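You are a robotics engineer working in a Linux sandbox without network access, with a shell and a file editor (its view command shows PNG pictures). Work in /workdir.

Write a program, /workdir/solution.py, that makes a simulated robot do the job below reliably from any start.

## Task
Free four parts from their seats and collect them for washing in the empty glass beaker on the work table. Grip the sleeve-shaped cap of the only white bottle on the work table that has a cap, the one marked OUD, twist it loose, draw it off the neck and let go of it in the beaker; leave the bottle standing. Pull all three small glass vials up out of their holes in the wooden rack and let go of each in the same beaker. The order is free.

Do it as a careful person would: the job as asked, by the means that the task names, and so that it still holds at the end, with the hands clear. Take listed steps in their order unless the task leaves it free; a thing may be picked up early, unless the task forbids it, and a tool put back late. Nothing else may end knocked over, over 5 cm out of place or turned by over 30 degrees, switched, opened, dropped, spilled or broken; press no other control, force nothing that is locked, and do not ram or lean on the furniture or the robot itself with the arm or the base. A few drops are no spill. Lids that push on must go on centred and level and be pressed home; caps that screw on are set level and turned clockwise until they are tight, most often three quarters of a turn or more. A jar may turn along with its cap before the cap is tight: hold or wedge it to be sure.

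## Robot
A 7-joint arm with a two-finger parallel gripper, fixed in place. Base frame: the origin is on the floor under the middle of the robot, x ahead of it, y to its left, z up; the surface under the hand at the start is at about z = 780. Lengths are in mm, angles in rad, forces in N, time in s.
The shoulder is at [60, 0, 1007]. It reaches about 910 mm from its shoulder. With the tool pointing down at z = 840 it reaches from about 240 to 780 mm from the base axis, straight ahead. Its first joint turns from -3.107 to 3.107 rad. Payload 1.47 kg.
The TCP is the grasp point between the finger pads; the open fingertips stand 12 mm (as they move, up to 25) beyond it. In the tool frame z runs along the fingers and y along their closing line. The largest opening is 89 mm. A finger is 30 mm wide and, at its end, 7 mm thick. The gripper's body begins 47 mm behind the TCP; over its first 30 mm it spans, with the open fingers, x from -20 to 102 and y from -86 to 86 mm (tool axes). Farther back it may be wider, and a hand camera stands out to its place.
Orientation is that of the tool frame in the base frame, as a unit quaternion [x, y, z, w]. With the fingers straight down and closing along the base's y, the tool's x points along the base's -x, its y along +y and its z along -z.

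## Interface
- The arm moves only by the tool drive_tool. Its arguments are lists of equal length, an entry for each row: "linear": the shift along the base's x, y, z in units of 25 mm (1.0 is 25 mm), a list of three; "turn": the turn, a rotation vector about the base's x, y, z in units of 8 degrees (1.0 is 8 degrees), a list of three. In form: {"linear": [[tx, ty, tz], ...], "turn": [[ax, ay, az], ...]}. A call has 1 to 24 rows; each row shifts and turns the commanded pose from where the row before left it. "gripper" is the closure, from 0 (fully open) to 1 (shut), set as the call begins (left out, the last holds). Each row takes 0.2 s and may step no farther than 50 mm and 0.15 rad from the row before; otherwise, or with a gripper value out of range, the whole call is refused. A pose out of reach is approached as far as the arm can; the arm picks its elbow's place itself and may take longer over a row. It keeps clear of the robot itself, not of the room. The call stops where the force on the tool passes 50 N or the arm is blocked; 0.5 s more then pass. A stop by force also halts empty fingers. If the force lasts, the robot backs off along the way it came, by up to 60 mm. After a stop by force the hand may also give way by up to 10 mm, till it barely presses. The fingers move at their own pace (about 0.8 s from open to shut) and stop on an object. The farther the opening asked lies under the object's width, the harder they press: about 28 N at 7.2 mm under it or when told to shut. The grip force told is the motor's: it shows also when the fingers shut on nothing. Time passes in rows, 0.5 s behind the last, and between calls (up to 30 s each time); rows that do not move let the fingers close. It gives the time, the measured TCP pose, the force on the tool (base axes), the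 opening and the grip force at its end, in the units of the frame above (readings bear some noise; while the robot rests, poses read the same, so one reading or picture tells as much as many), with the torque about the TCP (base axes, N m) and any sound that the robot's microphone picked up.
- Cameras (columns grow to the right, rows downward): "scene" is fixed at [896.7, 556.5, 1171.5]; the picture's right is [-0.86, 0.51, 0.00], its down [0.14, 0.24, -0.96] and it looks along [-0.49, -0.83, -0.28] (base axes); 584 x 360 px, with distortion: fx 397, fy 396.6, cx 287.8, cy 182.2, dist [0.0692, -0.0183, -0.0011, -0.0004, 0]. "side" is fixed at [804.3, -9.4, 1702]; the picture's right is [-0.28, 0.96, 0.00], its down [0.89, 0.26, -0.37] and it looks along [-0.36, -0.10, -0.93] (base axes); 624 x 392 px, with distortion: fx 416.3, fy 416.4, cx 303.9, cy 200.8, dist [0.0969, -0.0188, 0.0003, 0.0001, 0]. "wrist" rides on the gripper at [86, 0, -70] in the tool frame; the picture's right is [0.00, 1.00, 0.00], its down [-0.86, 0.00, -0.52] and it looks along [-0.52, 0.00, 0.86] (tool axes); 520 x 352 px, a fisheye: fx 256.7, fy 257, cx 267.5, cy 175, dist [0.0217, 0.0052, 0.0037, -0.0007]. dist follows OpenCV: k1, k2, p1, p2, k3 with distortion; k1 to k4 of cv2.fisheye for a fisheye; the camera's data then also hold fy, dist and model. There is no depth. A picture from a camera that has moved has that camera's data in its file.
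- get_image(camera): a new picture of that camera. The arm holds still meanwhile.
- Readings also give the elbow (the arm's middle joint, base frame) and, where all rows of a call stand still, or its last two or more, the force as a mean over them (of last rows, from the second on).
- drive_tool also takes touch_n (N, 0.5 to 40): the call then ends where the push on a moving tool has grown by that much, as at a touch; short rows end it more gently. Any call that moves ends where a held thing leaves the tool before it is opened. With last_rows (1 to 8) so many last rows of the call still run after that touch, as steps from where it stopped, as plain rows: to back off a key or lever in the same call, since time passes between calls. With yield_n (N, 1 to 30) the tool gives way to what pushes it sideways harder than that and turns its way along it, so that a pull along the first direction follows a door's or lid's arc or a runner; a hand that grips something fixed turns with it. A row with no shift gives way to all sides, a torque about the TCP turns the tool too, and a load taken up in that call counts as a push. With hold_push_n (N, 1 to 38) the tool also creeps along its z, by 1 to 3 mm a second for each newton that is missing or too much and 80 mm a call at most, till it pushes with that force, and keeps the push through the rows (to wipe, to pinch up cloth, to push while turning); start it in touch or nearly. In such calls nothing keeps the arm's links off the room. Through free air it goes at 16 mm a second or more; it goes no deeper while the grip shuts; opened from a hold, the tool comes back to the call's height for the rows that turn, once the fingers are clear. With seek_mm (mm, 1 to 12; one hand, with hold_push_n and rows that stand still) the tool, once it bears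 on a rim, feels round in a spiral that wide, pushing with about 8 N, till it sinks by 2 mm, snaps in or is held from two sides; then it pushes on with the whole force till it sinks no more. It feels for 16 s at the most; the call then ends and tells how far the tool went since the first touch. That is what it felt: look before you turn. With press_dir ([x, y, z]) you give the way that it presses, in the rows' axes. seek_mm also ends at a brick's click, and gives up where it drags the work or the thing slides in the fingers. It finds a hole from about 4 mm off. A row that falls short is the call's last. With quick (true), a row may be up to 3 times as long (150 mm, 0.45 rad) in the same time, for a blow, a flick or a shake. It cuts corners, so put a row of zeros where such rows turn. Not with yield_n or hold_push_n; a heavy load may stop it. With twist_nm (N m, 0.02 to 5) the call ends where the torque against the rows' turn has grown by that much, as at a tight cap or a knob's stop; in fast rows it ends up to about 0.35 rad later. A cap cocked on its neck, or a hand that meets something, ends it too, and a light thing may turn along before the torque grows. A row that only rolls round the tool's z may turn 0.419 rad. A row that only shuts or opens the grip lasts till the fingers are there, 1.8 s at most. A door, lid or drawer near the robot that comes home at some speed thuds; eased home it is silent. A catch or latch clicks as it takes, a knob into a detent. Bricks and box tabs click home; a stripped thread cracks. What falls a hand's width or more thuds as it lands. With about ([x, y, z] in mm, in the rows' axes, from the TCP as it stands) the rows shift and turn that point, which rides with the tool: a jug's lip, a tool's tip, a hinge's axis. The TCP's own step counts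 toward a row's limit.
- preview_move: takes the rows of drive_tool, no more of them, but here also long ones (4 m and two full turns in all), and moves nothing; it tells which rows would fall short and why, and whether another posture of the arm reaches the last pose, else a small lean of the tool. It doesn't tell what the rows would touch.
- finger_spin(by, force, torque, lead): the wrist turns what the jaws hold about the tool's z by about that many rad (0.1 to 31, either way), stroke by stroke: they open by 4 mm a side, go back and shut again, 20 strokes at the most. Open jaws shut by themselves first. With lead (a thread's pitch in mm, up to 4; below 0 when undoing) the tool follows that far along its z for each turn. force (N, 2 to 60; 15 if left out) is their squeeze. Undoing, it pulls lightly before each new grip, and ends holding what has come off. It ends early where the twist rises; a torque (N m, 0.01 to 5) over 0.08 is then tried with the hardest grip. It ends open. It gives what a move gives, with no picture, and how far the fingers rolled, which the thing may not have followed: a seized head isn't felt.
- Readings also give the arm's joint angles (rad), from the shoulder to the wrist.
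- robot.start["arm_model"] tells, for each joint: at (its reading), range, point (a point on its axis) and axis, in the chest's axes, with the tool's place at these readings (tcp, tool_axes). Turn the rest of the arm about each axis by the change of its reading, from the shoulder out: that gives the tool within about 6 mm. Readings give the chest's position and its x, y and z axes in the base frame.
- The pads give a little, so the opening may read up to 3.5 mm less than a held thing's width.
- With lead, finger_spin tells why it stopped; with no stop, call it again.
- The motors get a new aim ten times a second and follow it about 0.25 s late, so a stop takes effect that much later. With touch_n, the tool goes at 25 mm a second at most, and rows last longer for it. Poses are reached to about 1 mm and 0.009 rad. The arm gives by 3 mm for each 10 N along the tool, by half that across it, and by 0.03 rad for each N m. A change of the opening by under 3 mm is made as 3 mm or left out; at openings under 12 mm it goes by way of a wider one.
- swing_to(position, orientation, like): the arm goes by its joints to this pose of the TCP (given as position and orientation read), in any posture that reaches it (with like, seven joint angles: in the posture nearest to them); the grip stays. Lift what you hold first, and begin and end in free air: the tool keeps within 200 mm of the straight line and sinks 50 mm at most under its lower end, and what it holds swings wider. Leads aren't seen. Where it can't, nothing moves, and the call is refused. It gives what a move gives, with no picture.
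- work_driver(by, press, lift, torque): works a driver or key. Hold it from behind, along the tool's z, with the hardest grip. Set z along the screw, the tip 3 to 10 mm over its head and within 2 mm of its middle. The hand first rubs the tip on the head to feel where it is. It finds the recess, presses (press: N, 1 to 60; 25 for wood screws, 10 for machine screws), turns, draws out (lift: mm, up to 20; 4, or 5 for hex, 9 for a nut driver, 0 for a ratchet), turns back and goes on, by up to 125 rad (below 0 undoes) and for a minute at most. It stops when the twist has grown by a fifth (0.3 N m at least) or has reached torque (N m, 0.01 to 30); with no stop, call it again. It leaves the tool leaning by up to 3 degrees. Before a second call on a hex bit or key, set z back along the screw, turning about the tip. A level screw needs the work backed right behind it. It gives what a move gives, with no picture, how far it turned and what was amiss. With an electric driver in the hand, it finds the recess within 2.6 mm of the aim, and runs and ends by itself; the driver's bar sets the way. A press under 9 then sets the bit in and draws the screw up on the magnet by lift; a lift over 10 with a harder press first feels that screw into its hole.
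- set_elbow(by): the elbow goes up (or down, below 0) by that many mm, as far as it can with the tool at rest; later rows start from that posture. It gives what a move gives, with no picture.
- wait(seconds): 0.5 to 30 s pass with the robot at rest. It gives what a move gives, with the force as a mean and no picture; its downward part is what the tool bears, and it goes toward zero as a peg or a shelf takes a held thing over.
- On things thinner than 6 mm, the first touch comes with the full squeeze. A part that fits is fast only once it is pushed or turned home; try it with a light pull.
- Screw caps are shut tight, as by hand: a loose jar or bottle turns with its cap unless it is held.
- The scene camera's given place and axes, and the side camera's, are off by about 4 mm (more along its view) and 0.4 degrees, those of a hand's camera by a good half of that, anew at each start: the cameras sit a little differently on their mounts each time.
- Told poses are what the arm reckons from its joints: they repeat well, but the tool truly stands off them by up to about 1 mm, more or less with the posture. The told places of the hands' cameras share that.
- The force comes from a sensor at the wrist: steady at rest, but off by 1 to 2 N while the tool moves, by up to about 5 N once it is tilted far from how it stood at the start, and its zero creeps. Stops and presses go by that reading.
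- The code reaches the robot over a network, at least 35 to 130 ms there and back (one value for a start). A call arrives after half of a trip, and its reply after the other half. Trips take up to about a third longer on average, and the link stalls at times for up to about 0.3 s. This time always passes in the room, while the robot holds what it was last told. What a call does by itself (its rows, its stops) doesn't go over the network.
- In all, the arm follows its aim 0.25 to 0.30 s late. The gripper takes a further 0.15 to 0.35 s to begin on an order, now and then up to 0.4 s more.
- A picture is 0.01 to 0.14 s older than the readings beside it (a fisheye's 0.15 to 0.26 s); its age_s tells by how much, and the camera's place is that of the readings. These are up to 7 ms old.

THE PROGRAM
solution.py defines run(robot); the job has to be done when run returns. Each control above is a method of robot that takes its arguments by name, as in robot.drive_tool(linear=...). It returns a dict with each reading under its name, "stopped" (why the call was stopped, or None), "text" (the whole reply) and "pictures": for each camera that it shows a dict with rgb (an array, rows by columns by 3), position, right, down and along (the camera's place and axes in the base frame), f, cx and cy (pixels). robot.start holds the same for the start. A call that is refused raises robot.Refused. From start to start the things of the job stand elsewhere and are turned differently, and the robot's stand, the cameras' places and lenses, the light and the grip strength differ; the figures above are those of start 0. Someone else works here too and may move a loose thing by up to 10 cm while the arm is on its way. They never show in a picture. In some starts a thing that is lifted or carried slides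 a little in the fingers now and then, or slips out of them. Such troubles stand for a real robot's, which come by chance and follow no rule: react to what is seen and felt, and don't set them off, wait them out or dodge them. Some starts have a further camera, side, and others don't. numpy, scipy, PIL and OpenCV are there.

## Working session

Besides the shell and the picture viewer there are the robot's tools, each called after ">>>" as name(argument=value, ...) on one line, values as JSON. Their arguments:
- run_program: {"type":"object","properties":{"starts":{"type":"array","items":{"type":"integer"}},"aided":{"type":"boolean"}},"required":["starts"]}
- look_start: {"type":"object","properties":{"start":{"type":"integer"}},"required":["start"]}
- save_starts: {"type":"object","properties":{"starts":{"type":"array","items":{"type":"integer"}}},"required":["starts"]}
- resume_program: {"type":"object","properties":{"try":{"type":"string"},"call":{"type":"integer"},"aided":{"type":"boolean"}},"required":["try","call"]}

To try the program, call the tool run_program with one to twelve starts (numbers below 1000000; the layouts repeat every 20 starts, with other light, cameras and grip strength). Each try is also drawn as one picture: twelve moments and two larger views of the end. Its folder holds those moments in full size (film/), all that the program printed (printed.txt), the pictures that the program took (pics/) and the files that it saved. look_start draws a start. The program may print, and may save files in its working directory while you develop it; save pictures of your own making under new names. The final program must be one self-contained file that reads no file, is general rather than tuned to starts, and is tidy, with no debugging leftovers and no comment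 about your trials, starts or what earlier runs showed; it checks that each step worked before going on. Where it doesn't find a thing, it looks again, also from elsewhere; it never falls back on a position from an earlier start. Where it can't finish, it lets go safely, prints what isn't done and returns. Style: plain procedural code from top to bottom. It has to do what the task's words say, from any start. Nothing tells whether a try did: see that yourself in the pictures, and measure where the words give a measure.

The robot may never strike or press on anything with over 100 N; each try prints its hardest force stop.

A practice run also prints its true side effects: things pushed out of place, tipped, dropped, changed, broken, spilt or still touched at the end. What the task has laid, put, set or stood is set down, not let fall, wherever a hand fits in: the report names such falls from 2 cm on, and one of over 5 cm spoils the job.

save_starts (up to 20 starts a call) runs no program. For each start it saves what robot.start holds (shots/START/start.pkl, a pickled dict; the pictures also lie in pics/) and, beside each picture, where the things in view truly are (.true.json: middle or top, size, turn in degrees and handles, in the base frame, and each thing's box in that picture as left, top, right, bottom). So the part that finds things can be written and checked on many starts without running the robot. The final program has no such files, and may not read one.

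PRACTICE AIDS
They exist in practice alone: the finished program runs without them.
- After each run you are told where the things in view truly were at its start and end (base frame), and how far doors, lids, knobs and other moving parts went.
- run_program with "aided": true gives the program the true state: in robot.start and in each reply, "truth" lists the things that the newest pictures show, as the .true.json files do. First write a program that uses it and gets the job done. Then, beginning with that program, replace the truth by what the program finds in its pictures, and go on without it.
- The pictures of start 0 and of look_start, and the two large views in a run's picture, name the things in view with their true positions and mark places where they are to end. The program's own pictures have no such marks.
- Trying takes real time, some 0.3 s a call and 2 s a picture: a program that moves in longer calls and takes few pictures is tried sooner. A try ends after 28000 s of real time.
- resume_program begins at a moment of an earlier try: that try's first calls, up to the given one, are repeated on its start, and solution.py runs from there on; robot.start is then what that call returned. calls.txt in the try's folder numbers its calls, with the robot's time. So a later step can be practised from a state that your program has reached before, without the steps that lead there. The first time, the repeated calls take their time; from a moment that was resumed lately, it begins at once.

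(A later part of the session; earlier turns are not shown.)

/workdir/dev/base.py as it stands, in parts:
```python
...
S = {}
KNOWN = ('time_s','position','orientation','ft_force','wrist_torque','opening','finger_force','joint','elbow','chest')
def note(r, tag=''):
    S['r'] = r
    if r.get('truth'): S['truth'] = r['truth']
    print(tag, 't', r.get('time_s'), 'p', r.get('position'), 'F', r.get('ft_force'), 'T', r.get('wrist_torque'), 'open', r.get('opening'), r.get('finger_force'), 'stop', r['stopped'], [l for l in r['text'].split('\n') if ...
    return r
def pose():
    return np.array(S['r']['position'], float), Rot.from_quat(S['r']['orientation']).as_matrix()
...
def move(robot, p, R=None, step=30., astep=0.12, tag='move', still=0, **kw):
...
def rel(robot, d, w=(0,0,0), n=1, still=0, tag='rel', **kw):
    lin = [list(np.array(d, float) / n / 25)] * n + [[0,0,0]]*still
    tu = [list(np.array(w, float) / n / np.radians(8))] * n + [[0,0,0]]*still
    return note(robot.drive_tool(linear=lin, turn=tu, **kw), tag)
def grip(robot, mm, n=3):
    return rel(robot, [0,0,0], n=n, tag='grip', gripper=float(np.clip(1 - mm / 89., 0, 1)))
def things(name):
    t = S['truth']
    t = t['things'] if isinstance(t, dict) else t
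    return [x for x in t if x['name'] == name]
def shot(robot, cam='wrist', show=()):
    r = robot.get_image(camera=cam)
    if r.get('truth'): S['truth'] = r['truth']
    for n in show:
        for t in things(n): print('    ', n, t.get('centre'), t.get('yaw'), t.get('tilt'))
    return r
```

>>> resume_program(try="002_start0", call=10, aided=true)

```text
start 0: the program ran to its end; ended at 38 s after 19 calls; force stops 0; side effects: bottle oud/cap is still touched; picture: runs/003_start0/film.png
truly, at the start (base frame, mm): perfume stock bottle middle [578.0, -232.0, 853.0], turned -93.0 degrees; beaker top [632.0, -55.0, 784.0], turned -150.0 degrees; glass vial middle [675.0, 50.0, 804.0], turned 90.0 degrees; glass vial middle [753.0, 50.0, 804.0], turned 90.0 degrees; glass vial middle [727.0, 50.0, 804.0], turned 90.0 degrees; lab beaker middle [634.0, -54.0, 827.0], turned -150.0 degrees; bottle cap middle [578.0, -232.0, 922.0], turned -93.0 degrees; vial rack middle [740.0, 50.0, 790.0], turned 0.0 degrees
truly, at the end (base frame, mm): perfume stock bottle middle [578.0, -232.0, 869.0], turned -47.0 degrees; beaker top [632.0, -55.0, 784.0], turned -150.0 degrees; glass vial middle [675.0, 50.0, 804.0], turned 90.0 degrees; glass vial middle [753.0, 50.0, 804.0], turned 90.0 degrees; glass vial middle [727.0, 50.0, 804.0], turned 90.0 degrees; bottle cap middle [578.0, -232.0, 938.0], turned -47.0 degrees; lab beaker middle [634.0, -54.0, 827.0], turned -150.0 degrees; vial rack middle [740.0, 50.0, 790.0], turned 0.0 degrees; vial stopper middle [994.0, -171.0, 794.0], turned -130.0 degrees; vial stopper middle [995.0, -164.0, 785.0], turned -127.0 degrees
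 -59.0) bottle ([581.0, -233.0, 853.0], -60.0, 0)
rel t 22.7 p [580.8, -232.4, 941.1] F [-1.4, 1.5, 15.6] T [0.22, 0.1, -0.17] open 25.5 27.3 stop None ['mean force: [-1.19, 1.26, 15.25]']
      cap ([581.0, -232.0, 922.0], -53.0) bottle ([581.0, -232.0, 853.0], -54.0, 0)
rel t 24.2 p [580.8, -232.0, 940.9] F [0.0, 1.2, 15.0] T [0.22, 0.05, -0.19] open 25.5 27.1 stop None ['mean force: [0.05, 1.22, 15.23]']
      cap ([581.0, -232.0, 922.0], -48.0) bottle ([581.0, -232.0, 853.0], -48.0, 0)
rel t 25.6 p [581.0, -232.0, 940.9] F [-0.6, 1.0, 12.2] T [0.21, -0.08, -0.12] open 25.5 27.8 stop None ['mean force: [-0.61, 1.09, 12.41]']
      cap ([581.0, -232.0, 922.0], -48.0) bottle ([581.0, -232.0, 853.0], -48.0, 0)
rel t 27.0 p [580.7, -231.8, 941.0] F [1.6, -0.1, 9.1] T [0.16, -0.15, -0.06] open 25.5 28.0 stop None ['mean force: [1.54, -0.02, 9.12]']
      cap ([581.0, -232.0, 922.0], -48.0) bottle ([581.0, -232.0, 853.0], -48.0, 0)
rel t 28.4 p [580.9, -231.9, 941.0] F [1.3, 0.0, 6.4] T [0.14, -0.16, -0.04] open 25.5 27.5 stop None ['mean force: [1.19, 0.28, 6.28]']
      cap ([581.0, -232.0, 922.0], -47.0) bottle ([581.0, -232.0, 853.0], -48.0, 0)
rel t 29.8 p [580.3, -231.5, 941.1] F [1.8, 0.2, 3.4] T [0.02, -0.23, -0.02] open 25.5 27.5 stop None ['mean force: [1.57, 0.13, 3.44]']
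      cap ([580.0, -231.0, 923.0], -47.0) bottle ([581.0, -232.0, 853.0], -47.0, 0)
rel t 31.2 p [578.8, -231.9, 941.3] F [1.6, 0.3, 2.0] T [0.06, -0.21, -0.02] open 25.5 28.4 stop None ['mean force: [1.25, 0.06, 1.73]']
      cap ([579.0, -232.0, 922.0], -47.0) bottle ([579.0, -232.0, 853.0], -48.0, 0)
rel t 33.3 p [578.4, -231.6, 942.4] F [-0.4, 0.0, -1.2] T [0.0, -0.06, 0.0] open 25.5 27.6 stop None ['mean force: [0.22, -0.25, -0.75]']
      cap ([578.0, -231.0, 923.0], -47.0) bottle ([578.0, -232.0, 854.0], -47.0, 1)
rel t 35.5 p [578.7, -231.6, 947.1] F [-0.4, -0.5, -3.0] T [0.08, -0.07, 0.0] open 25.5 28.1 stop None ['mean force: [-0.5, -0.35, -3.16]']
      cap ([579.0, -231.0, 928.0], -47.0) bottle ([578.0, -232.0, 859.0], -47.0, 0)
rel t 36.8 p [578.9, -231.3, 951.7] F [-0.2, -0.3, -3.2] T [0.06, -0.03, 0.0] open 25.5 27.8 stop None ['mean force: [-0.15, -0.38, -3.26]']
      cap ([579.0, -231.0, 933.0], -47.0) bottle ([578.0, -231.0, 864.0], -47.0, 0)
rel t 38.2 p [578.2, -232.1, 957.2] F [-0.4, 0.0, -3.5] T [0.02, -0.06, 0.0] open 25.5 27.8 stop None ['mean force: [-0.41, -0.15, -3.3]']
      cap ([578.0, -232.0, 938.0], -47.0) bottle ([578.0, -232.0, 869.0], -47.0, 0)
```

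```bash
cd /workdir; head -20 runs/003_start0/printed.txt
```

```text
 t 11.3 p [578.0, -231.5, 941.3] F [-0.2, -0.5, 0.0] T [0.04, -0.01, 0.0] open 25.5 27.9 stop None ['taken']
rel t 12.9 p [578.8, -232.5, 941.4] F [-5.1, 2.2, 15.9] T [0.16, 0.14, 0.01] open 25.5 27.7 stop None ['mean force: [-4.32, 1.83, 13.05]']
      cap ([579.0, -232.0, 923.0], -93.0) bottle ([579.0, -232.0, 853.0], -93.0, 0)
rel t 14.3 p [579.3, -233.9, 941.1] F [-2.4, 0.0, 14.1] T [0.09, 0.06, -0.11] open 25.5 27.5 stop None ['mean force: [-2.32, 0.0, 13.91]']
      cap ([580.0, -234.0, 922.0], -88.0) bottle ([580.0, -234.0, 853.0], -88.0, 0)
rel t 15.7 p [580.4, -233.8, 941.1] F [-1.2, -0.8, 15.0] T [-0.02, 0.02, -0.09] open 25.5 27.6 stop None ['mean force: [-0.28, -1.06, 14.31]']
      cap ([581.0, -234.0, 922.0], -82.0) bottle ([581.0, -234.0, 853.0], -82.0, 0)
rel t 17.1 p [581.0, -232.7, 941.2] F [0.4, 0.2, 15.3] T [0.11, 0.12, -0.17] open 25.5 28.7 stop None ['mean force: [-0.32, 0.27, 15.34]']
      cap ([581.0, -233.0, 922.0], -76.0) bottle ([581.0, -233.0, 853.0], -76.0, 0)
rel t 18.5 p [580.6, -232.6, 941.2] F [-2.2, 1.3, 15.9] T [0.18, 0.02, -0.16] open 25.5 28.0 stop None ['mean force: [-1.36, 1.4, 15.69]']
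      cap ([581.0, -233.0, 922.0], -71.0) bottle ([581.0, -233.0, 853.0], -71.0, 0)
rel t 19.9 p [580.7, -232.6, 941.2] F [0.0, -0.7, 13.6] T [0.16, 0.0, -0.13] open 25.5 27.6 stop None ['mean force: [-0.33, -0.04, 14.42]']
      cap ([581.0, -232.0, 922.0], -65.0) bottle ([581.0, -233.0, 853.0], -65.0, 0)
rel t 21.3 p [580.7, -232.9, 941.1] F [-1.8, 0.8, 15.1] T [0.16, 0.05, -0.17] open 25.5 28.2 stop None ['mean force: [-1.63, 0.86, 15.23]']
      cap ([581.0, -233.0, 922.0], -59.0) bottle ([581.0, -233.0, 853.0], -60.0, 0)
rel t 22.7 p [580.8, -232.4, 941.1] F [-1.4, 1.5, 15.6] T [0.22, 0.1, -0.17] open 25.5 27.3 stop None ['mean force: [-1.19, 1.26, 15.25]']
      cap ([581.0, -232.0, 922.0], -53.0) bottle ([581.0, -232.0, 853.0], -54.0, 0)
rel t 24.2 p [580.8, -232.0, 940.9] F [0.0, 1.2, 15.0] T [0.22, 0.05, -0.19] open 25.5 27.1 stop None ['mean force: [0.05, 1.22, 15.23]']
      cap ([581.0, -232.0, 922.0], -48.0) bottle ([581.0, -232.0, 853.0], -48.0, 0)
rel t 25.6 p [581.0, -232.0, 940.9] F [-0.6, 1.0, 12.2] T [0.21, -0.08, -0.12] open 25.5 27.8 stop None ['mean force: [-0.61, 1.09, 12.41]']
```

```bash
cd /workdir; python3 -c "
import cv2,numpy as np
ims=[cv2.imread(f'runs/002_start0/pics/{n}_wrist.png') for n in ['002','005','007','009']]
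cv2.imwrite('pics/a.png',cv2.resize(np.vstack([np.hstack(ims[:2]),np.hstack(ims[2:])]),None,fx=1.5,fy=1.5,interpolation=cv2.INTER_CUBIC))"
```

```text
(no output)
```

View /workdir/pics/a.png

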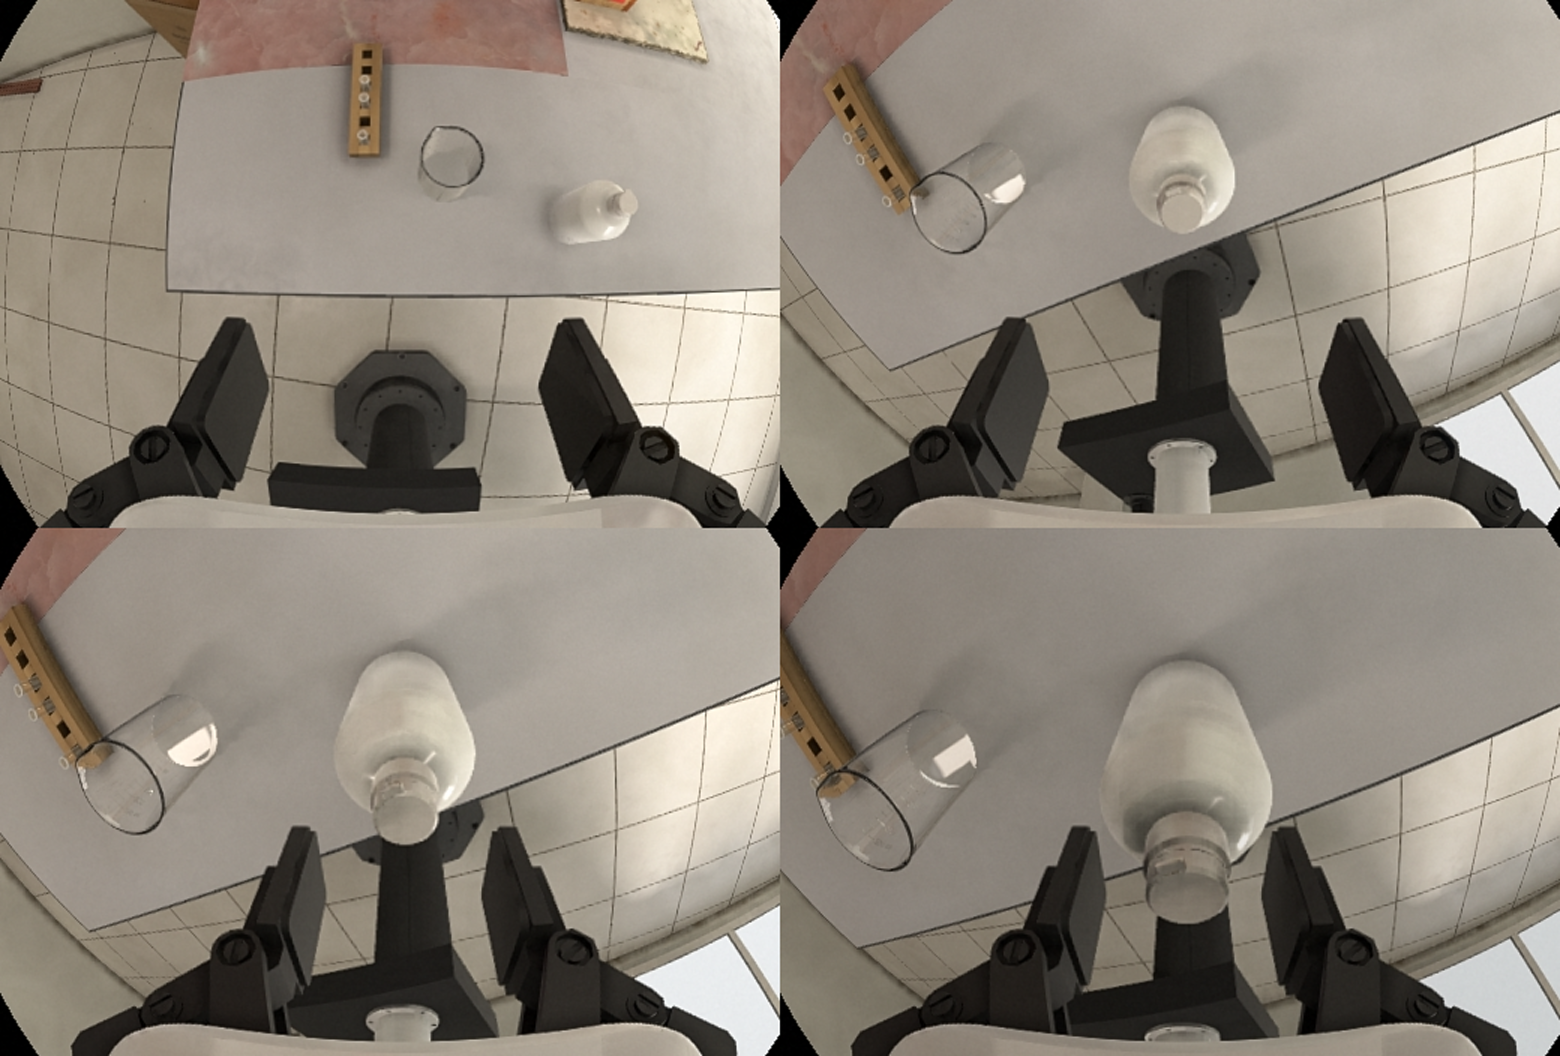

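```bash
cd /workdir; cat >> dev/base.py <<'E'
def st():
    c, b = things('bottle cap'), things('perfume stock bottle')
    print('      cap', c and (c[0]['centre'], c[0]['yaw'], c[0]['tilt']), 'bottle', b and (b[0]['centre'], b[0]['yaw'], b[0]['tilt']))
E
sed -i "s/KNOWN = ('time_s'/KNOWN = ('mean force','time_s'/" dev/base.py
cat dev/base.py > solution.py; cat >> solution.py <<'E'
def run(robot):
    note(robot.start)
    shot(robot, 'scene')
    rel(robot, [0,0,0], n=8, hold_push_n=32); st()
    for i in range(4):
        r = rel(robot, [0,0,0], [0,0,0.1], n=2, still=2, hold_push_n=32); st()
    for i in range(6):
        r = rel(robot, [0,0,0], [0,0,-0.1], n=2, still=2, hold_push_n=32); st()
    for i in range(6):
        r = rel(robot, [0,0,5], n=2, still=2); st()
E
```

```text
(no output)
```

>>> resume_program(try="002_start0", call=10, aided=true)

```text
start 0: the program ran to its end; ended at 37 s after 18 calls; force stops 0; side effects: bottle oud/cap is still touched; picture: runs/004_start0/film.png
truly, at the start (base frame, mm): perfume stock bottle middle [578.0, -232.0, 853.0], turned -93.0 degrees; beaker top [632.0, -55.0, 784.0], turned -150.0 degrees; glass vial middle [675.0, 50.0, 804.0], turned 90.0 degrees; glass vial middle [753.0, 50.0, 804.0], turned 90.0 degrees; glass vial middle [727.0, 50.0, 804.0], turned 90.0 degrees; lab beaker middle [634.0, -54.0, 827.0], turned -150.0 degrees; bottle cap middle [578.0, -232.0, 922.0], turned -93.0 degrees; vial rack middle [740.0, 50.0, 790.0], turned 0.0 degrees
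truly, at the end (base frame, mm): perfume stock bottle middle [577.0, -231.0, 859.0], turned -102.0 degrees; beaker top [632.0, -55.0, 784.0], turned -150.0 degrees; glass vial middle [675.0, 50.0, 804.0], turned 90.0 degrees; glass vial middle [753.0, 50.0, 804.0], turned 90.0 degrees; glass vial middle [727.0, 50.0, 804.0], turned 90.0 degrees; bottle cap middle [578.0, -232.0, 929.0], turned -102.0 degrees; lab beaker middle [634.0, -54.0, 827.0], turned -150.0 degrees; vial rack middle [740.0, 50.0, 790.0], turned 0.0 degrees; vial stopper middle [994.0, -171.0, 794.0], turned -130.0 degrees; vial stopper middle [995.0, -164.0, 785.0], turned -127.0 degrees; vial stopper middle [995.0, -175.0, 788.0], turned -4.0 degrees; vial stopper middle [994.0, -166.0, 789.0], turned -145.0 degrees
0.7] F [-0.3, -3.7, 31.2] T [0.04, -0.18, -0.22] open 25.5 28.0 stop None []
      cap ([584.0, -239.0, 922.0], -70.0, 0) bottle ([584.0, -239.0, 853.0], -71.0, 0)
rel t 20.5 p [582.9, -237.9, 940.7] F [-1.0, -2.7, 31.7] T [-0.13, -0.09, 0.29] open 25.5 27.7 stop None []
      cap ([584.0, -238.0, 922.0], -74.0, 0) bottle ([584.0, -238.0, 853.0], -74.0, 0)
rel t 21.9 p [583.1, -236.2, 940.6] F [-2.9, -0.3, 32.7] T [-0.05, -0.07, 0.3] open 25.5 27.8 stop None []
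      cap ([584.0, -236.0, 922.0], -79.0, 0) bottle ([584.0, -236.0, 853.0], -79.0, 0)
rel t 23.2 p [583.4, -235.1, 940.4] F [-1.4, 0.5, 32.8] T [0.04, -0.04, 0.38] open 25.5 28.2 stop None []
      cap ([584.0, -235.0, 922.0], -85.0, 0) bottle ([584.0, -235.0, 853.0], -84.0, 0)
rel t 24.6 p [584.2, -234.8, 940.1] F [-1.1, 0.8, 33.0] T [-0.02, -0.1, 0.33] open 25.5 28.0 stop None []
      cap ([585.0, -235.0, 922.0], -90.0, 0) bottle ([585.0, -235.0, 853.0], -90.0, 0)
rel t 26.0 p [584.7, -235.2, 940.3] F [-0.1, 1.4, 32.6] T [-0.06, -0.07, 0.34] open 25.5 28.0 stop None []
      cap ([585.0, -235.0, 922.0], -96.0, 0) bottle ([585.0, -235.0, 853.0], -95.0, 0)
rel t 27.4 p [584.2, -235.4, 940.3] F [0.0, -0.8, 32.3] T [0.02, -0.14, 0.36] open 25.5 27.9 stop None []
      cap ([585.0, -236.0, 922.0], -102.0, 0) bottle ([585.0, -236.0, 853.0], -101.0, 0)
rel t 28.8 p [584.2, -235.4, 940.3] F [1.3, -1.7, 24.8] T [0.0, -0.25, 0.26] open 25.5 28.0 stop None []
      cap ([585.0, -236.0, 922.0], -102.0, 0) bottle ([585.0, -236.0, 853.0], -101.0, 0)
rel t 30.2 p [583.6, -235.3, 940.2] F [3.8, -3.3, 17.0] T [-0.07, -0.4, 0.04] open 25.5 28.3 stop None []
      cap ([584.0, -236.0, 922.0], -102.0, 0) bottle ([584.0, -236.0, 853.0], -102.0, 0)
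rel t 31.5 p [582.0, -234.3, 940.4] F [3.1, -2.4, 10.2] T [-0.11, -0.41, -0.01] open 25.5 28.1 stop None []
      cap ([582.0, -235.0, 922.0], -102.0, 0) bottle ([582.0, -235.0, 853.0], -102.0, 0)
rel t 33.0 p [579.8, -233.0, 940.3] F [1.6, -1.5, 4.0] T [-0.11, -0.36, -0.03] open 25.5 28.2 stop None []
      cap ([580.0, -233.0, 922.0], -102.0, 0) bottle ([580.0, -233.0, 853.0], -102.0, 0)
rel t 35.1 p [578.3, -231.7, 940.9] F [0.3, -0.1, -0.1] T [0.0, -0.06, -0.01] open 25.5 27.8 stop None []
      cap ([578.0, -232.0, 923.0], -102.0, 1) bottle ([577.0, -232.0, 854.0], -102.0, 1)
rel t 37.3 p [578.4, -231.4, 946.7] F [-0.3, -0.1, -3.1] T [0.03, -0.06, 0.0] open 25.5 27.9 stop None []
      cap ([578.0, -232.0, 929.0], -102.0, 1) bottle ([577.0, -231.0, 859.0], -102.0, 1)
```

```bash
cd /workdir; head -16 runs/004_start0/printed.txt
```

```text
 t 11.3 p [578.0, -231.9, 941.3] F [-0.2, -0.5, 0.0] T [0.04, -0.01, 0.0] open 25.5 28.3 stop None ['taken']
rel t 13.6 p [580.7, -233.7, 941.6] F [-6.8, 3.7, 31.9] T [0.18, 0.14, -0.01] open 25.5 28.5 stop None []
      cap ([581.0, -234.0, 923.0], -93.0, 1) bottle ([580.0, -233.0, 854.0], -93.0, 1)
rel t 14.9 p [580.2, -235.9, 941.4] F [-7.2, 2.2, 32.1] T [0.02, 0.07, -0.03] open 25.5 28.4 stop None []
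      cap ([581.0, -236.0, 923.0], -87.0, 1) bottle ([579.0, -236.0, 853.0], -88.0, 1)
rel t 16.3 p [580.3, -237.7, 941.3] F [-6.4, -1.4, 31.0] T [0.04, -0.01, -0.06] open 25.5 28.0 stop None []
      cap ([581.0, -238.0, 923.0], -82.0, 1) bottle ([580.0, -238.0, 853.0], -82.0, 1)
rel t 17.7 p [581.3, -239.4, 940.9] F [-3.7, -4.0, 30.8] T [0.0, -0.14, -0.15] open 25.5 28.0 stop None []
      cap ([582.0, -240.0, 922.0], -76.0, 0) bottle ([582.0, -240.0, 853.0], -76.0, 0)
rel t 19.1 p [583.4, -238.9, 940.7] F [-0.3, -3.7, 31.2] T [0.04, -0.18, -0.22] open 25.5 28.0 stop None []
      cap ([584.0, -239.0, 922.0], -70.0, 0) bottle ([584.0, -239.0, 853.0], -71.0, 0)
rel t 20.5 p [582.9, -237.9, 940.7] F [-1.0, -2.7, 31.7] T [-0.13, -0.09, 0.29] open 25.5 27.7 stop None []
      cap ([584.0, -238.0, 922.0], -74.0, 0) bottle ([584.0, -238.0, 853.0], -74.0, 0)
rel t 21.9 p [583.1, -236.2, 940.6] F [-2.9, -0.3, 32.7] T [-0.05, -0.07, 0.3] open 25.5 27.8 stop None []
      cap ([584.0, -236.0, 922.0], -79.0, 0) bottle ([584.0, -236.0, 853.0], -79.0, 0)
rel t 23.2 p [583.4, -235.1, 940.4] F [-1.4, 0.5, 32.8] T [0.04, -0.04, 0.38] open 25.5 28.2 stop None []
```

```bash
cd /workdir; 
cat dev/base.py > solution.py; cat >> solution.py <<'E'
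def run(robot):
    note(robot.start)
    shot(robot, 'scene')
    p,_ = pose(); u = np.array([p[0]-60, p[1], 0]); u /= np.linalg.norm(u)
    rel(robot, u*8 + [0,0,-20], n=8, still=2); st()
    for i in range(8):
        r = rel(robot, [0,0,0], [0,0,0.1], n=2, still=2, hold_push_n=36); st()
E
```

```text
(no output)
```

>>> resume_program(try="002_start0", call=10, aided=true)

```text
start 0: the program ran to its end; ended at 25 s after 10 calls; force stops 0; side effects: bottle oud/cap is still touched; picture: runs/005_start0/film.png
truly, at the start (base frame, mm): perfume stock bottle middle [578.0, -232.0, 853.0], turned -93.0 degrees; beaker top [632.0, -55.0, 784.0], turned -150.0 degrees; glass vial middle [675.0, 50.0, 804.0], turned 90.0 degrees; glass vial middle [753.0, 50.0, 804.0], turned 90.0 degrees; glass vial middle [727.0, 50.0, 804.0], turned 90.0 degrees; lab beaker middle [634.0, -54.0, 827.0], turned -150.0 degrees; bottle cap middle [578.0, -232.0, 922.0], turned -93.0 degrees; vial rack middle [740.0, 50.0, 790.0], turned 0.0 degrees
truly, at the end (base frame, mm): perfume stock bottle middle [593.0, -246.0, 853.0], turned -47.0 degrees; beaker top [632.0, -55.0, 784.0], turned -150.0 degrees; glass vial middle [675.0, 50.0, 804.0], turned 90.0 degrees; glass vial middle [753.0, 50.0, 804.0], turned 90.0 degrees; glass vial middle [727.0, 50.0, 804.0], turned 90.0 degrees; bottle cap middle [593.0, -244.0, 923.0], turned -47.0 degrees; lab beaker middle [634.0, -54.0, 827.0], turned -150.0 degrees; vial rack middle [740.0, 50.0, 790.0], turned 0.0 degrees; vial stopper middle [994.0, -171.0, 794.0], turned -130.0 degrees; vial stopper middle [995.0, -164.0, 785.0], turned -127.0 degrees; vial stopper middle [995.0, -175.0, 788.0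], turned -4.0 degrees; taped carton middle [1011.0, -330.0, 894.0], turned -90.0 degrees; vial stopper middle [994.0, -166.0, 789.0], turned -145.0 degrees; vial stopper middle [1005.0, -181.0, 787.0], turned -124.0 degrees; vial stopper middle [1018.0, -212.0, 789.0], turned -92.0 degrees; vial stopper middle [1000.0, -162.0, 788.0], turned -173.0 degrees
 t 11.3 p [578.0, -231.9, 941.3] F [-0.2, -0.5, 0.0] T [0.04, -0.01, 0.0] open 25.5 28.3 stop None ['taken']
rel t 13.9 p [588.1, -237.1, 942.5] F [-5.9, 3.1, 30.6] T [0.14, 0.15, 0.0] open 25.5 28.5 stop None []
      cap ([589.0, -237.0, 924.0], -92.0, 4) bottle ([584.0, -235.0, 855.0], -92.0, 4)
rel t 15.3 p [588.5, -239.1, 942.4] F [-7.2, 1.5, 34.9] T [0.08, 0.14, -0.01] open 25.5 28.4 stop None []
      cap ([589.0, -239.0, 924.0], -87.0, 4) bottle ([585.0, -238.0, 855.0], -87.0, 4)
rel t 16.7 p [588.5, -240.3, 942.3] F [-5.8, 1.0, 36.1] T [0.07, 0.1, -0.02] open 25.5 28.0 stop None []
      cap ([589.0, -241.0, 924.0], -81.0, 4) bottle ([585.0, -240.0, 855.0], -81.0, 4)
rel t 18.1 p [588.8, -241.7, 942.1] F [-5.8, -1.2, 35.2] T [-0.02, -0.03, -0.05] open 25.5 28.0 stop None []
      cap ([590.0, -242.0, 924.0], -75.0, 3) bottle ([586.0, -242.0, 855.0], -75.0, 3)
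rel t 19.5 p [588.7, -242.8, 941.7] F [-5.6, -2.3, 36.0] T [-0.09, -0.09, -0.04] open 25.5 28.0 stop None []
      cap ([589.0, -243.0, 924.0], -70.0, 3) bottle ([586.0, -244.0, 854.0], -70.0, 3)
rel t 20.9 p [588.6, -243.7, 941.5] F [-4.9, -4.4, 35.5] T [-0.05, -0.16, -0.05] open 25.5 27.7 stop None []
      cap ([589.0, -244.0, 923.0], -64.0, 2) bottle ([587.0, -246.0, 854.0], -64.0, 2)
rel t 22.2 p [589.7, -244.4, 941.2] F [-2.5, -6.5, 34.2] T [-0.1, -0.2, -0.09] open 25.5 27.8 stop None []
      cap ([590.0, -245.0, 923.0], -59.0, 2) bottle ([589.0, -247.0, 854.0], -59.0, 2)
rel t 23.6 p [591.0, -244.9, 940.9] F [-1.0, -7.1, 35.0] T [-0.03, -0.25, -0.09] open 25.5 28.2 stop None []
      cap ([592.0, -245.0, 923.0], -53.0, 2) bottle ([591.0, -247.0, 854.0], -53.0, 1)
rel t 25.0 p [592.3, -244.0, 940.4] F [2.9, -6.1, 34.9] T [0.0, -0.19, -0.09] open 25.5 28.0 stop None []
      cap ([593.0, -244.0, 923.0], -47.0, 1) bottle ([593.0, -246.0, 853.0], -47.0, 1)
```

```bash
cd /workdir; sed -i 's/rel(robot, u\*8 + \[0,0,-20\]/rel(robot, -u*7 + [0,0,-20]/' solution.py
```

```text
(no output)
```

>>> resume_program(try="002_start0", call=10, aided=true)

```text
start 0: the program ran to its end; ended at 25 s after 10 calls; force stops 0; side effects: bottle oud/cap is still touched; picture: runs/006_start0/film.png
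truly, at the start (base frame, mm): perfume stock bottle middle [578.0, -232.0, 853.0], turned -93.0 degrees; beaker top [632.0, -55.0, 784.0], turned -150.0 degrees; glass vial middle [675.0, 50.0, 804.0], turned 90.0 degrees; glass vial middle [753.0, 50.0, 804.0], turned 90.0 degrees; glass vial middle [727.0, 50.0, 804.0], turned 90.0 degrees; lab beaker middle [634.0, -54.0, 827.0], turned -150.0 degrees; bottle cap middle [578.0, -232.0, 922.0], turned -93.0 degrees; vial rack middle [740.0, 50.0, 790.0], turned 0.0 degrees
truly, at the end (base frame, mm): perfume stock bottle middle [578.0, -232.0, 853.0], turned -92.0 degrees; beaker top [632.0, -55.0, 784.0], turned -150.0 degrees; glass vial middle [675.0, 50.0, 804.0], turned 90.0 degrees; glass vial middle [753.0, 50.0, 804.0], turned 90.0 degrees; glass vial middle [727.0, 50.0, 804.0], turned 90.0 degrees; bottle cap middle [578.0, -232.0, 923.0], turned -47.0 degrees; lab beaker middle [634.0, -54.0, 827.0], turned -150.0 degrees; vial rack middle [740.0, 50.0, 790.0], turned 0.0 degrees; vial stopper middle [994.0, -171.0, 794.0], turned -130.0 degrees; vial stopper middle [995.0, -164.0, 785.0], turned -127.0 degrees; vial stopper middle [995.0, -175.0, 788.0], turned -4.0 degrees; vial stopper middle [994.0, -166.0, 789.0], turned -145.0 degrees
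 t 11.3 p [578.0, -231.9, 941.3] F [-0.2, -0.5, 0.0] T [0.04, -0.01, 0.0] open 25.5 28.3 stop None ['taken']
rel t 13.9 p [577.3, -231.6, 941.1] F [0.4, -0.2, 26.4] T [0.12, -0.01, -0.05] open 25.5 28.5 stop None []
      cap ([578.0, -232.0, 922.0], -93.0, 0) bottle ([578.0, -232.0, 853.0], -93.0, 0)
rel t 15.3 p [577.2, -231.8, 941.0] F [-1.4, 1.5, 35.1] T [0.16, -0.03, -0.29] open 25.5 27.7 stop None []
      cap ([578.0, -232.0, 922.0], -88.0, 0) bottle ([578.0, -232.0, 853.0], -93.0, 0)
rel t 16.7 p [577.2, -232.0, 941.0] F [-2.7, 1.4, 36.8] T [0.07, -0.1, -0.25] open 25.5 28.0 stop None []
      cap ([578.0, -232.0, 922.0], -82.0, 0) bottle ([578.0, -232.0, 853.0], -93.0, 0)
rel t 18.1 p [577.2, -232.0, 941.0] F [-1.8, 2.0, 36.4] T [0.15, 0.11, -0.21] open 25.5 27.8 stop None []
      cap ([578.0, -232.0, 922.0], -76.0, 0) bottle ([578.0, -232.0, 853.0], -92.0, 0)
rel t 19.5 p [577.2, -232.1, 941.0] F [-2.0, 1.1, 34.8] T [0.15, 0.03, -0.14] open 25.5 27.9 stop None []
      cap ([578.0, -232.0, 922.0], -71.0, 0) bottle ([578.0, -232.0, 853.0], -92.0, 0)
rel t 20.9 p [577.4, -232.3, 941.1] F [-2.3, 1.2, 34.9] T [0.12, 0.03, -0.07] open 25.5 28.0 stop None []
      cap ([578.0, -232.0, 923.0], -65.0, 0) bottle ([578.0, -232.0, 853.0], -92.0, 0)
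rel t 22.3 p [577.6, -232.4, 941.1] F [-3.2, 1.3, 35.2] T [0.12, -0.06, -0.06] open 25.5 27.8 stop None []
      cap ([578.0, -232.0, 923.0], -59.0, 0) bottle ([578.0, -232.0, 853.0], -92.0, 0)
rel t 23.7 p [577.6, -232.5, 941.1] F [-2.9, 1.3, 35.6] T [0.16, 0.07, -0.05] open 25.5 27.9 stop None []
      cap ([578.0, -232.0, 923.0], -53.0, 0) bottle ([578.0, -232.0, 853.0], -92.0, 0)
rel t 25.1 p [577.7, -232.5, 941.1] F [-2.9, 0.9, 35.2] T [0.13, -0.03, -0.06] open 25.5 28.1 stop None []
      cap ([578.0, -232.0, 923.0], -47.0, 0) bottle ([578.0, -232.0, 853.0], -92.0, 0)
```

```bash
cd /workdir; tail -2 runs/006_start0/calls.txt
cat dev/base.py > solution.py; cat >> solution.py <<'E'
def run(robot):
    note(robot.start)
    shot(robot, 'scene')
    p,_ = pose(); u = np.array([p[0]-60, p[1], 0]); u /= np.linalg.norm(u)
    rel(robot, u*7 + [0,0,24], n=8, still=2); st()
    for i in range(4):
        r = rel(robot, [0,0,0.2], [0,0,0.5], n=3, still=2); st()
    grip(robot, 40)
    r = rel(robot, [0,0,0], [0,0,-5.0], n=14, still=2); st()
    print(r['text'])
    move(robot, [578,-232,941.2]); st()
    grip(robot, 0); st()
    for i in range(10):
        r = rel(robot, [0,0,0.25], [0,0,0.5], n=3, still=2); st()
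    for i in range(3):
        r = rel(robot, [0,0,4], n=3, still=2); st()
E
```

```text
19 23.7 s drive_tool
20 25.1 s drive_tool
```

>>> resume_program(try="006_start0", call=20, aided=true)

```text
start 0: the program ran to its end; ended at 64 s after 23 calls; force stops 0; side effects: bottle oud/cap is still touched; picture: runs/007_start0/film.png
truly, at the start (base frame, mm): perfume stock bottle middle [578.0, -232.0, 853.0], turned -93.0 degrees; beaker top [632.0, -55.0, 784.0], turned -150.0 degrees; glass vial middle [675.0, 50.0, 804.0], turned 90.0 degrees; glass vial middle [753.0, 50.0, 804.0], turned 90.0 degrees; glass vial middle [727.0, 50.0, 804.0], turned 90.0 degrees; lab beaker middle [634.0, -54.0, 827.0], turned -150.0 degrees; bottle cap middle [578.0, -232.0, 922.0], turned -93.0 degrees; vial rack middle [740.0, 50.0, 790.0], turned 0.0 degrees
truly, at the end (base frame, mm): perfume stock bottle middle [577.0, -232.0, 868.0], turned 165.0 degrees; beaker top [632.0, -55.0, 784.0], turned -150.0 degrees; glass vial middle [675.0, 50.0, 804.0], turned 90.0 degrees; glass vial middle [753.0, 50.0, 804.0], turned 90.0 degrees; glass vial middle [727.0, 50.0, 804.0], turned 90.0 degrees; bottle cap middle [578.0, -232.0, 939.0], turned -6.0 degrees; lab beaker middle [634.0, -54.0, 827.0], turned -150.0 degrees; vial rack middle [740.0, 50.0, 790.0], turned 0.0 degrees; vial stopper middle [994.0, -171.0, 794.0], turned -130.0 degrees; vial stopper middle [995.0, -164.0, 785.0], turned -127.0 degrees
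577.8, -232.2, 941.2] F [-0.7, -0.8, -0.1] T [-0.01, 0.07, 0.03] open 27.3 27.9 stop None []
      cap ([578.0, -232.0, 924.0], 96.0, 0) bottle ([578.0, -232.0, 853.0], -79.0, 0)
rel t 46.0 p [578.1, -231.8, 941.2] F [-0.6, 0.2, -0.8] T [-0.02, -0.06, 0.0] open 27.3 27.8 stop None []
      cap ([578.0, -231.0, 924.0], 125.0, 0) bottle ([578.0, -231.0, 853.0], -64.0, 0)
rel t 47.5 p [577.7, -232.2, 942.0] F [-0.5, -0.1, -0.6] T [0.01, -0.08, 0.0] open 27.3 28.1 stop None []
      cap ([577.0, -232.0, 925.0], 153.0, 0) bottle ([578.0, -232.0, 854.0], -36.0, 0)
rel t 49.1 p [577.8, -231.8, 943.0] F [-0.1, -0.2, -0.6] T [0.03, -0.02, -0.01] open 27.3 28.0 stop None []
      cap ([577.0, -232.0, 926.0], -178.0, 0) bottle ([577.0, -231.0, 855.0], -7.0, 0)
rel t 50.7 p [577.9, -231.9, 942.5] F [-0.5, 0.2, -0.6] T [-0.03, -0.08, -0.01] open 27.3 28.4 stop None []
      cap ([577.0, -232.0, 925.0], -149.0, 1) bottle ([577.0, -231.0, 854.0], 21.0, 1)
rel t 52.3 p [578.1, -232.7, 942.7] F [-0.2, -0.1, -3.1] T [0.01, -0.03, -0.01] open 27.3 28.0 stop None []
      cap ([578.0, -233.0, 926.0], -121.0, 1) bottle ([578.0, -232.0, 855.0], 50.0, 1)
rel t 53.9 p [578.2, -232.5, 942.5] F [-0.5, -0.2, -2.9] T [0.02, -0.08, -0.01] open 27.3 27.5 stop None []
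      cap ([578.0, -233.0, 926.0], -92.0, 1) bottle ([577.0, -232.0, 855.0], 79.0, 1)
rel t 55.4 p [578.2, -232.1, 944.0] F [-0.6, -0.5, -3.4] T [0.08, -0.09, 0.0] open 27.3 27.4 stop None []
      cap ([578.0, -232.0, 927.0], -63.0, 0) bottle ([577.0, -232.0, 856.0], 107.0, 0)
rel t 57.0 p [578.0, -232.5, 943.5] F [-0.4, 0.2, -2.9] T [-0.01, -0.06, 0.0] open 27.3 27.9 stop None []
      cap ([578.0, -233.0, 927.0], -35.0, 1) bottle ([577.0, -232.0, 856.0], 136.0, 1)
rel t 58.6 p [578.0, -232.4, 944.5] F [-0.4, 0.2, -3.1] T [-0.02, -0.06, 0.0] open 27.3 28.3 stop None []
      cap ([578.0, -233.0, 928.0], -6.0, 1) bottle ([577.0, -233.0, 857.0], 165.0, 1)
rel t 60.2 p [577.9, -232.2, 948.0] F [-0.1, -0.3, -2.7] T [0.04, -0.02, 0.0] open 27.3 28.0 stop None []
      cap ([578.0, -233.0, 931.0], -6.0, 1) bottle ([577.0, -233.0, 860.0], 165.0, 1)
rel t 62.5 p [578.0, -231.7, 951.7] F [-0.4, -0.2, -3.2] T [0.03, -0.07, -0.01] open 27.3 27.8 stop None []
      cap ([578.0, -232.0, 935.0], -6.0, 1) bottle ([577.0, -232.0, 864.0], 165.0, 1)
rel t 64.1 p [578.0, -231.7, 955.5] F [-0.3, 0.2, -3.1] T [-0.03, -0.05, 0.0] open 27.3 28.2 stop None []
      cap ([578.0, -232.0, 939.0], -6.0, 1) bottle ([577.0, -232.0, 868.0], 165.0, 1)
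```

```bash
cd /workdir; head -36 runs/007_start0/printed.txt
```

```text
 t 25.1 p [577.6, -232.6, 941.0] F [-2.9, 0.9, 35.2] T [0.13, -0.03, -0.06] open 25.5 28.2 stop None []
rel t 27.7 p [579.4, -232.9, 941.3] F [0.0, -0.5, 2.9] T [-0.09, -0.35, -0.02] open 25.5 27.7 stop None []
      cap ([580.0, -233.0, 923.0], -47.0, 1) bottle ([579.0, -232.0, 853.0], -92.0, 1)
rel t 29.3 p [579.6, -232.0, 941.5] F [-0.1, -0.7, 3.4] T [0.08, -0.31, -0.01] open 25.5 28.1 stop None []
      cap ([580.0, -232.0, 923.0], -19.0, 1) bottle ([579.0, -232.0, 853.0], -91.0, 1)
rel t 30.9 p [579.6, -231.7, 941.7] F [0.2, -0.2, 2.8] T [0.12, -0.26, -0.02] open 25.5 27.6 stop None []
      cap ([580.0, -231.0, 924.0], 10.0, 1) bottle ([579.0, -232.0, 853.0], -91.0, 1)
rel t 32.5 p [579.1, -231.5, 942.1] F [-0.1, -0.1, 3.6] T [0.28, -0.17, -0.01] open 25.5 28.7 stop None []
      cap ([579.0, -231.0, 924.0], 39.0, 1) bottle ([579.0, -232.0, 853.0], -90.0, 1)
rel t 34.0 p [579.3, -231.3, 942.3] F [0.0, 0.3, 2.8] T [0.28, -0.03, -0.02] open 25.5 28.0 stop None []
      cap ([579.0, -231.0, 924.0], 67.0, 1) bottle ([579.0, -232.0, 853.0], -89.0, 1)
grip t 35.6 p [578.1, -231.9, 939.7] F [-0.7, -0.1, -0.3] T [0.03, -0.11, 0.0] open 39.9 0.1 stop None []
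rel t 39.4 p [578.4, -231.7, 939.9] F [-0.2, -0.2, -0.3] T [0.05, -0.04, 0.0] open 39.9 0.1 stop None []
      cap ([579.0, -233.0, 924.0], 67.0, 0) bottle ([579.0, -233.0, 853.0], -89.0, 0)
time_s: 39.4
position: [578.4, -231.7, 939.9]
orientation: [-0.258, 0.966, 0.0, 0.003]
ft_force: [-0.2, -0.2, -0.3]
mean force: [-0.4, -0.01, -0.26]
wrist_torque: [0.05, -0.04, 0.0]
opening: 39.9
finger_force: 0.1
joint angles: [0.504, 0.717, -1.246, 1.634, 0.705, 1.307, 1.759]
elbow: [264.1, 56.1, 1217.0]
joints allow a turn about the tool's z of: [1.396, -5.236]
chest position: [0.0, -0.0, 1006.9]
chest axes: [[1.0, 0.0, 0.0], [0.0, 1.0, 0.0], [0.0, 0.0, 1.0]]
move t 40.2 p [578.5, -231.8, 940.9] F [-0.5, 0.1, -0.3] T [0.0, -0.08, 0.0] open 39.9 0.2 stop None []
      cap ([579.0, -233.0, 924.0], 67.0, 0) bottle ([579.0, -233.0, 853.0], -89.0, 0)
grip t 42.0 p [578.6, -231.9, 941.0] F [-0.1, -0.4, 0.0] T [-0.02, -0.08, 0.0] open 27.3 27.8 stop None []
      cap ([578.0, -232.0, 924.0], 67.0, 0) bottle ([579.0, -232.0, 853.0], -89.0, 0)
rel t 43.6 p [577.8, -232.2, 941.2] F [-0.7, -0.8, -0.1] T [-0.01, 0.07, 0.03] open 27.3 27.9 stop None []
      cap ([578.0, -232.0, 924.0], 96.0, 0) bottle ([578.0, -232.0, 853.0], -79.0, 0)
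rel t 46.0 p [578.1, -231.8, 941.2] F [-0.6, 0.2, -0.8] T [-0.02, -0.06, 0.0] open 27.3 27.8 stop None []
      cap ([578.0, -231.0, 924.0], 125.0, 0) bottle ([578.0, -231.0, 853.0], -64.0, 0)
rel t 47.5 p [577.7, -232.2, 942.0] F [-0.5, -0.1, -0.6] T [0.01, -0.08, 0.0] open 27.3 28.1 stop None []
```

```bash
cd /workdir; 
cat dev/base.py > solution.py; cat >> solution.py <<'E'
def run(robot):
    note(robot.start)
    shot(robot, 'scene')
    p,_ = pose(); u = np.array([p[0]-60, p[1], 0]); u /= np.linalg.norm(u)
    d = -u*0.33 + [0,0,-1]
    rel(robot, -d*14 - u*2, n=8, still=2); st()
    for i in range(2):
        r = rel(robot, [0,0,0], [0,0,1.0], n=5, still=2); st()
    rel(robot, -d*11, n=4, still=2); st()
    grip(robot, 40)
    for k in range(2):
        r = rel(robot, [0,0,0], [0,0,-4.712], n=14, still=2); st()
        move(robot, [578,-232,941.2]); st()
        grip(robot, 0); st()
        rel(robot, d*10, n=4, still=2); st()
        for i in range(6):
            r = rel(robot, [0,0,0], [0,0,np.pi/4], n=4, still=2); st()
        rel(robot, -d*10, n=4, still=2); st()
        rel(robot, [0,0,6], n=4, still=4, tag='LIFT'); st()
        rel(robot, [0,0,-6], n=4, still=4); st()
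        grip(robot, 40)
E
sed -i "s/^    print(tag, 't'.*/    print(tag, r.get('position'), 'F', r.get('mean force', r.get('ft_force')), 'T', r.get('wrist_torque'), 'o', r.get('opening'), r.get('finger_force'), r['stopped'] or '', [l for l in r['text'].split('\\\\n') if not l.startswith(KNOWN)] or '')/" solution.py dev/base.py
```

```text
(no output)
```

>>> resume_program(try="006_start0", call=20, aided=true)

```text
start 0: the program ran to its end; ended at 88 s after 34 calls; force stops 0; side effects: none; picture: runs/008_start0/film.png
truly, at the start (base frame, mm): perfume stock bottle middle [578.0, -232.0, 853.0], turned -93.0 degrees; beaker top [632.0, -55.0, 784.0], turned -150.0 degrees; glass vial middle [675.0, 50.0, 804.0], turned 90.0 degrees; glass vial middle [753.0, 50.0, 804.0], turned 90.0 degrees; glass vial middle [727.0, 50.0, 804.0], turned 90.0 degrees; lab beaker middle [634.0, -54.0, 827.0], turned -150.0 degrees; bottle cap middle [578.0, -232.0, 922.0], turned -93.0 degrees; vial rack middle [740.0, 50.0, 790.0], turned 0.0 degrees
truly, at the end (base frame, mm): perfume stock bottle middle [577.0, -231.0, 853.0], turned -91.0 degrees; beaker top [632.0, -55.0, 784.0], turned -150.0 degrees; glass vial middle [675.0, 50.0, 804.0], turned 90.0 degrees; glass vial middle [753.0, 50.0, 804.0], turned 90.0 degrees; glass vial middle [727.0, 50.0, 804.0], turned 90.0 degrees; bottle cap middle [577.0, -231.0, 925.0], turned -111.0 degrees; lab beaker middle [634.0, -54.0, 827.0], turned -150.0 degrees; vial rack middle [740.0, 50.0, 790.0], turned 0.0 degrees; vial stopper middle [994.0, -171.0, 794.0], turned -130.0 degrees; vial stopper middle [995.0, -164.0, 785.0], turned -127.0 degrees; vial stopper middle [995.0, -175.0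, 788.0], turned -4.0 degrees; vial stopper middle [994.0, -166.0, 789.0], turned -145.0 degrees; vial stopper middle [1006.0, -206.0, 788.0], turned -111.0 degrees; vial stopper middle [1003.0, -200.0, 785.0], turned -36.0 degrees; taped carton middle [1011.0, -330.0, 894.0], turned -90.0 degrees
   cap ([578.0, -232.0, 925.0], -22.0, 0) bottle ([577.0, -232.0, 853.0], -92.0, 0)
grip [577.8, -231.7, 941.1] F [-0.66, 0.11, 0.34] T [0.06, -0.06, 0.01] o 39.5 0.0  
rel [577.3, -232.1, 940.9] F [-0.45, 0.01, -0.15] T [-0.02, -0.05, -0.01] o 39.5 0.1  
      cap ([578.0, -232.0, 925.0], -22.0, 0) bottle ([577.0, -232.0, 853.0], -92.0, 0)
move [578.6, -231.6, 941.0] F [-0.6, 0.1, 0.0] T [-0.01, -0.09, -0.01] o 39.5 0.1  
      cap ([578.0, -232.0, 925.0], -22.0, 0) bottle ([577.0, -232.0, 853.0], -92.0, 0)
grip [578.4, -231.6, 940.9] F [-0.76, 0.12, 0.09] T [0.0, -0.05, -0.01] o 25.5 27.9  
      cap ([578.0, -232.0, 925.0], -21.0, 0) bottle ([577.0, -232.0, 853.0], -92.0, 0)
rel [577.6, -231.4, 940.9] F [2.0, 1.36, 14.51] T [0.13, 0.07, -0.02] o 25.5 28.0  
      cap ([577.0, -232.0, 925.0], -21.0, 0) bottle ([577.0, -232.0, 853.0], -92.0, 0)
rel [577.7, -231.1, 940.8] F [0.77, 1.55, 14.56] T [0.06, 0.0, -0.01] o 25.5 27.7  
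      cap ([578.0, -232.0, 925.0], 24.0, 0) bottle ([577.0, -232.0, 853.0], -92.0, 0)
rel [577.5, -231.3, 940.8] F [-1.05, 1.68, 14.65] T [0.17, 0.1, -0.02] o 25.5 28.0  
      cap ([578.0, -232.0, 925.0], 69.0, 1) bottle ([577.0, -232.0, 853.0], -91.0, 0)
rel [577.2, -231.4, 940.8] F [-0.97, 0.58, 13.88] T [0.04, 0.05, -0.01] o 25.5 27.5  
      cap ([577.0, -231.0, 925.0], 114.0, 1) bottle ([577.0, -232.0, 853.0], -91.0, 0)
rel [577.4, -231.7, 940.7] F [-0.7, 0.65, 13.57] T [0.03, 0.15, -0.01] o 25.5 28.1  
      cap ([577.0, -231.0, 925.0], 159.0, 1) bottle ([577.0, -232.0, 853.0], -91.0, 0)
rel [577.4, -231.8, 940.7] F [0.01, -0.04, 13.21] T [-0.06, 0.01, -0.01] o 25.5 28.0  
      cap ([577.0, -231.0, 925.0], -156.0, 1) bottle ([577.0, -232.0, 853.0], -91.0, 0)
rel [577.8, -231.4, 940.7] F [1.11, -1.06, 11.39] T [0.01, 0.04, -0.02] o 25.5 27.7  
      cap ([577.0, -231.0, 925.0], -111.0, 0) bottle ([577.0, -232.0, 853.0], -91.0, 0)
rel [578.0, -231.7, 940.7] F [0.09, -0.29, 0.42] T [-0.03, -0.02, 0.0] o 25.5 27.4  
      cap ([577.0, -232.0, 925.0], -111.0, 0) bottle ([577.0, -232.0, 853.0], -91.0, 0)
LIFT [578.4, -232.1, 946.8] F [-0.37, -0.14, 0.02] T [0.01, -0.04, 0.0] o 25.5 27.9  
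      cap ([578.0, -232.0, 932.0], -111.0, 0) bottle ([577.0, -232.0, 853.0], -91.0, 0)
rel [578.3, -232.1, 940.7] F [-0.44, 0.48, -0.18] T [-0.01, -0.04, 0.01] o 25.5 28.3  
      cap ([578.0, -232.0, 926.0], -111.0, 0) bottle ([577.0, -232.0, 853.0], -91.0, 0)
grip [578.3, -232.1, 940.7] F [-0.19, 0.21, 0.0] T [-0.01, -0.03, 0.01] o 39.5 0.0
```

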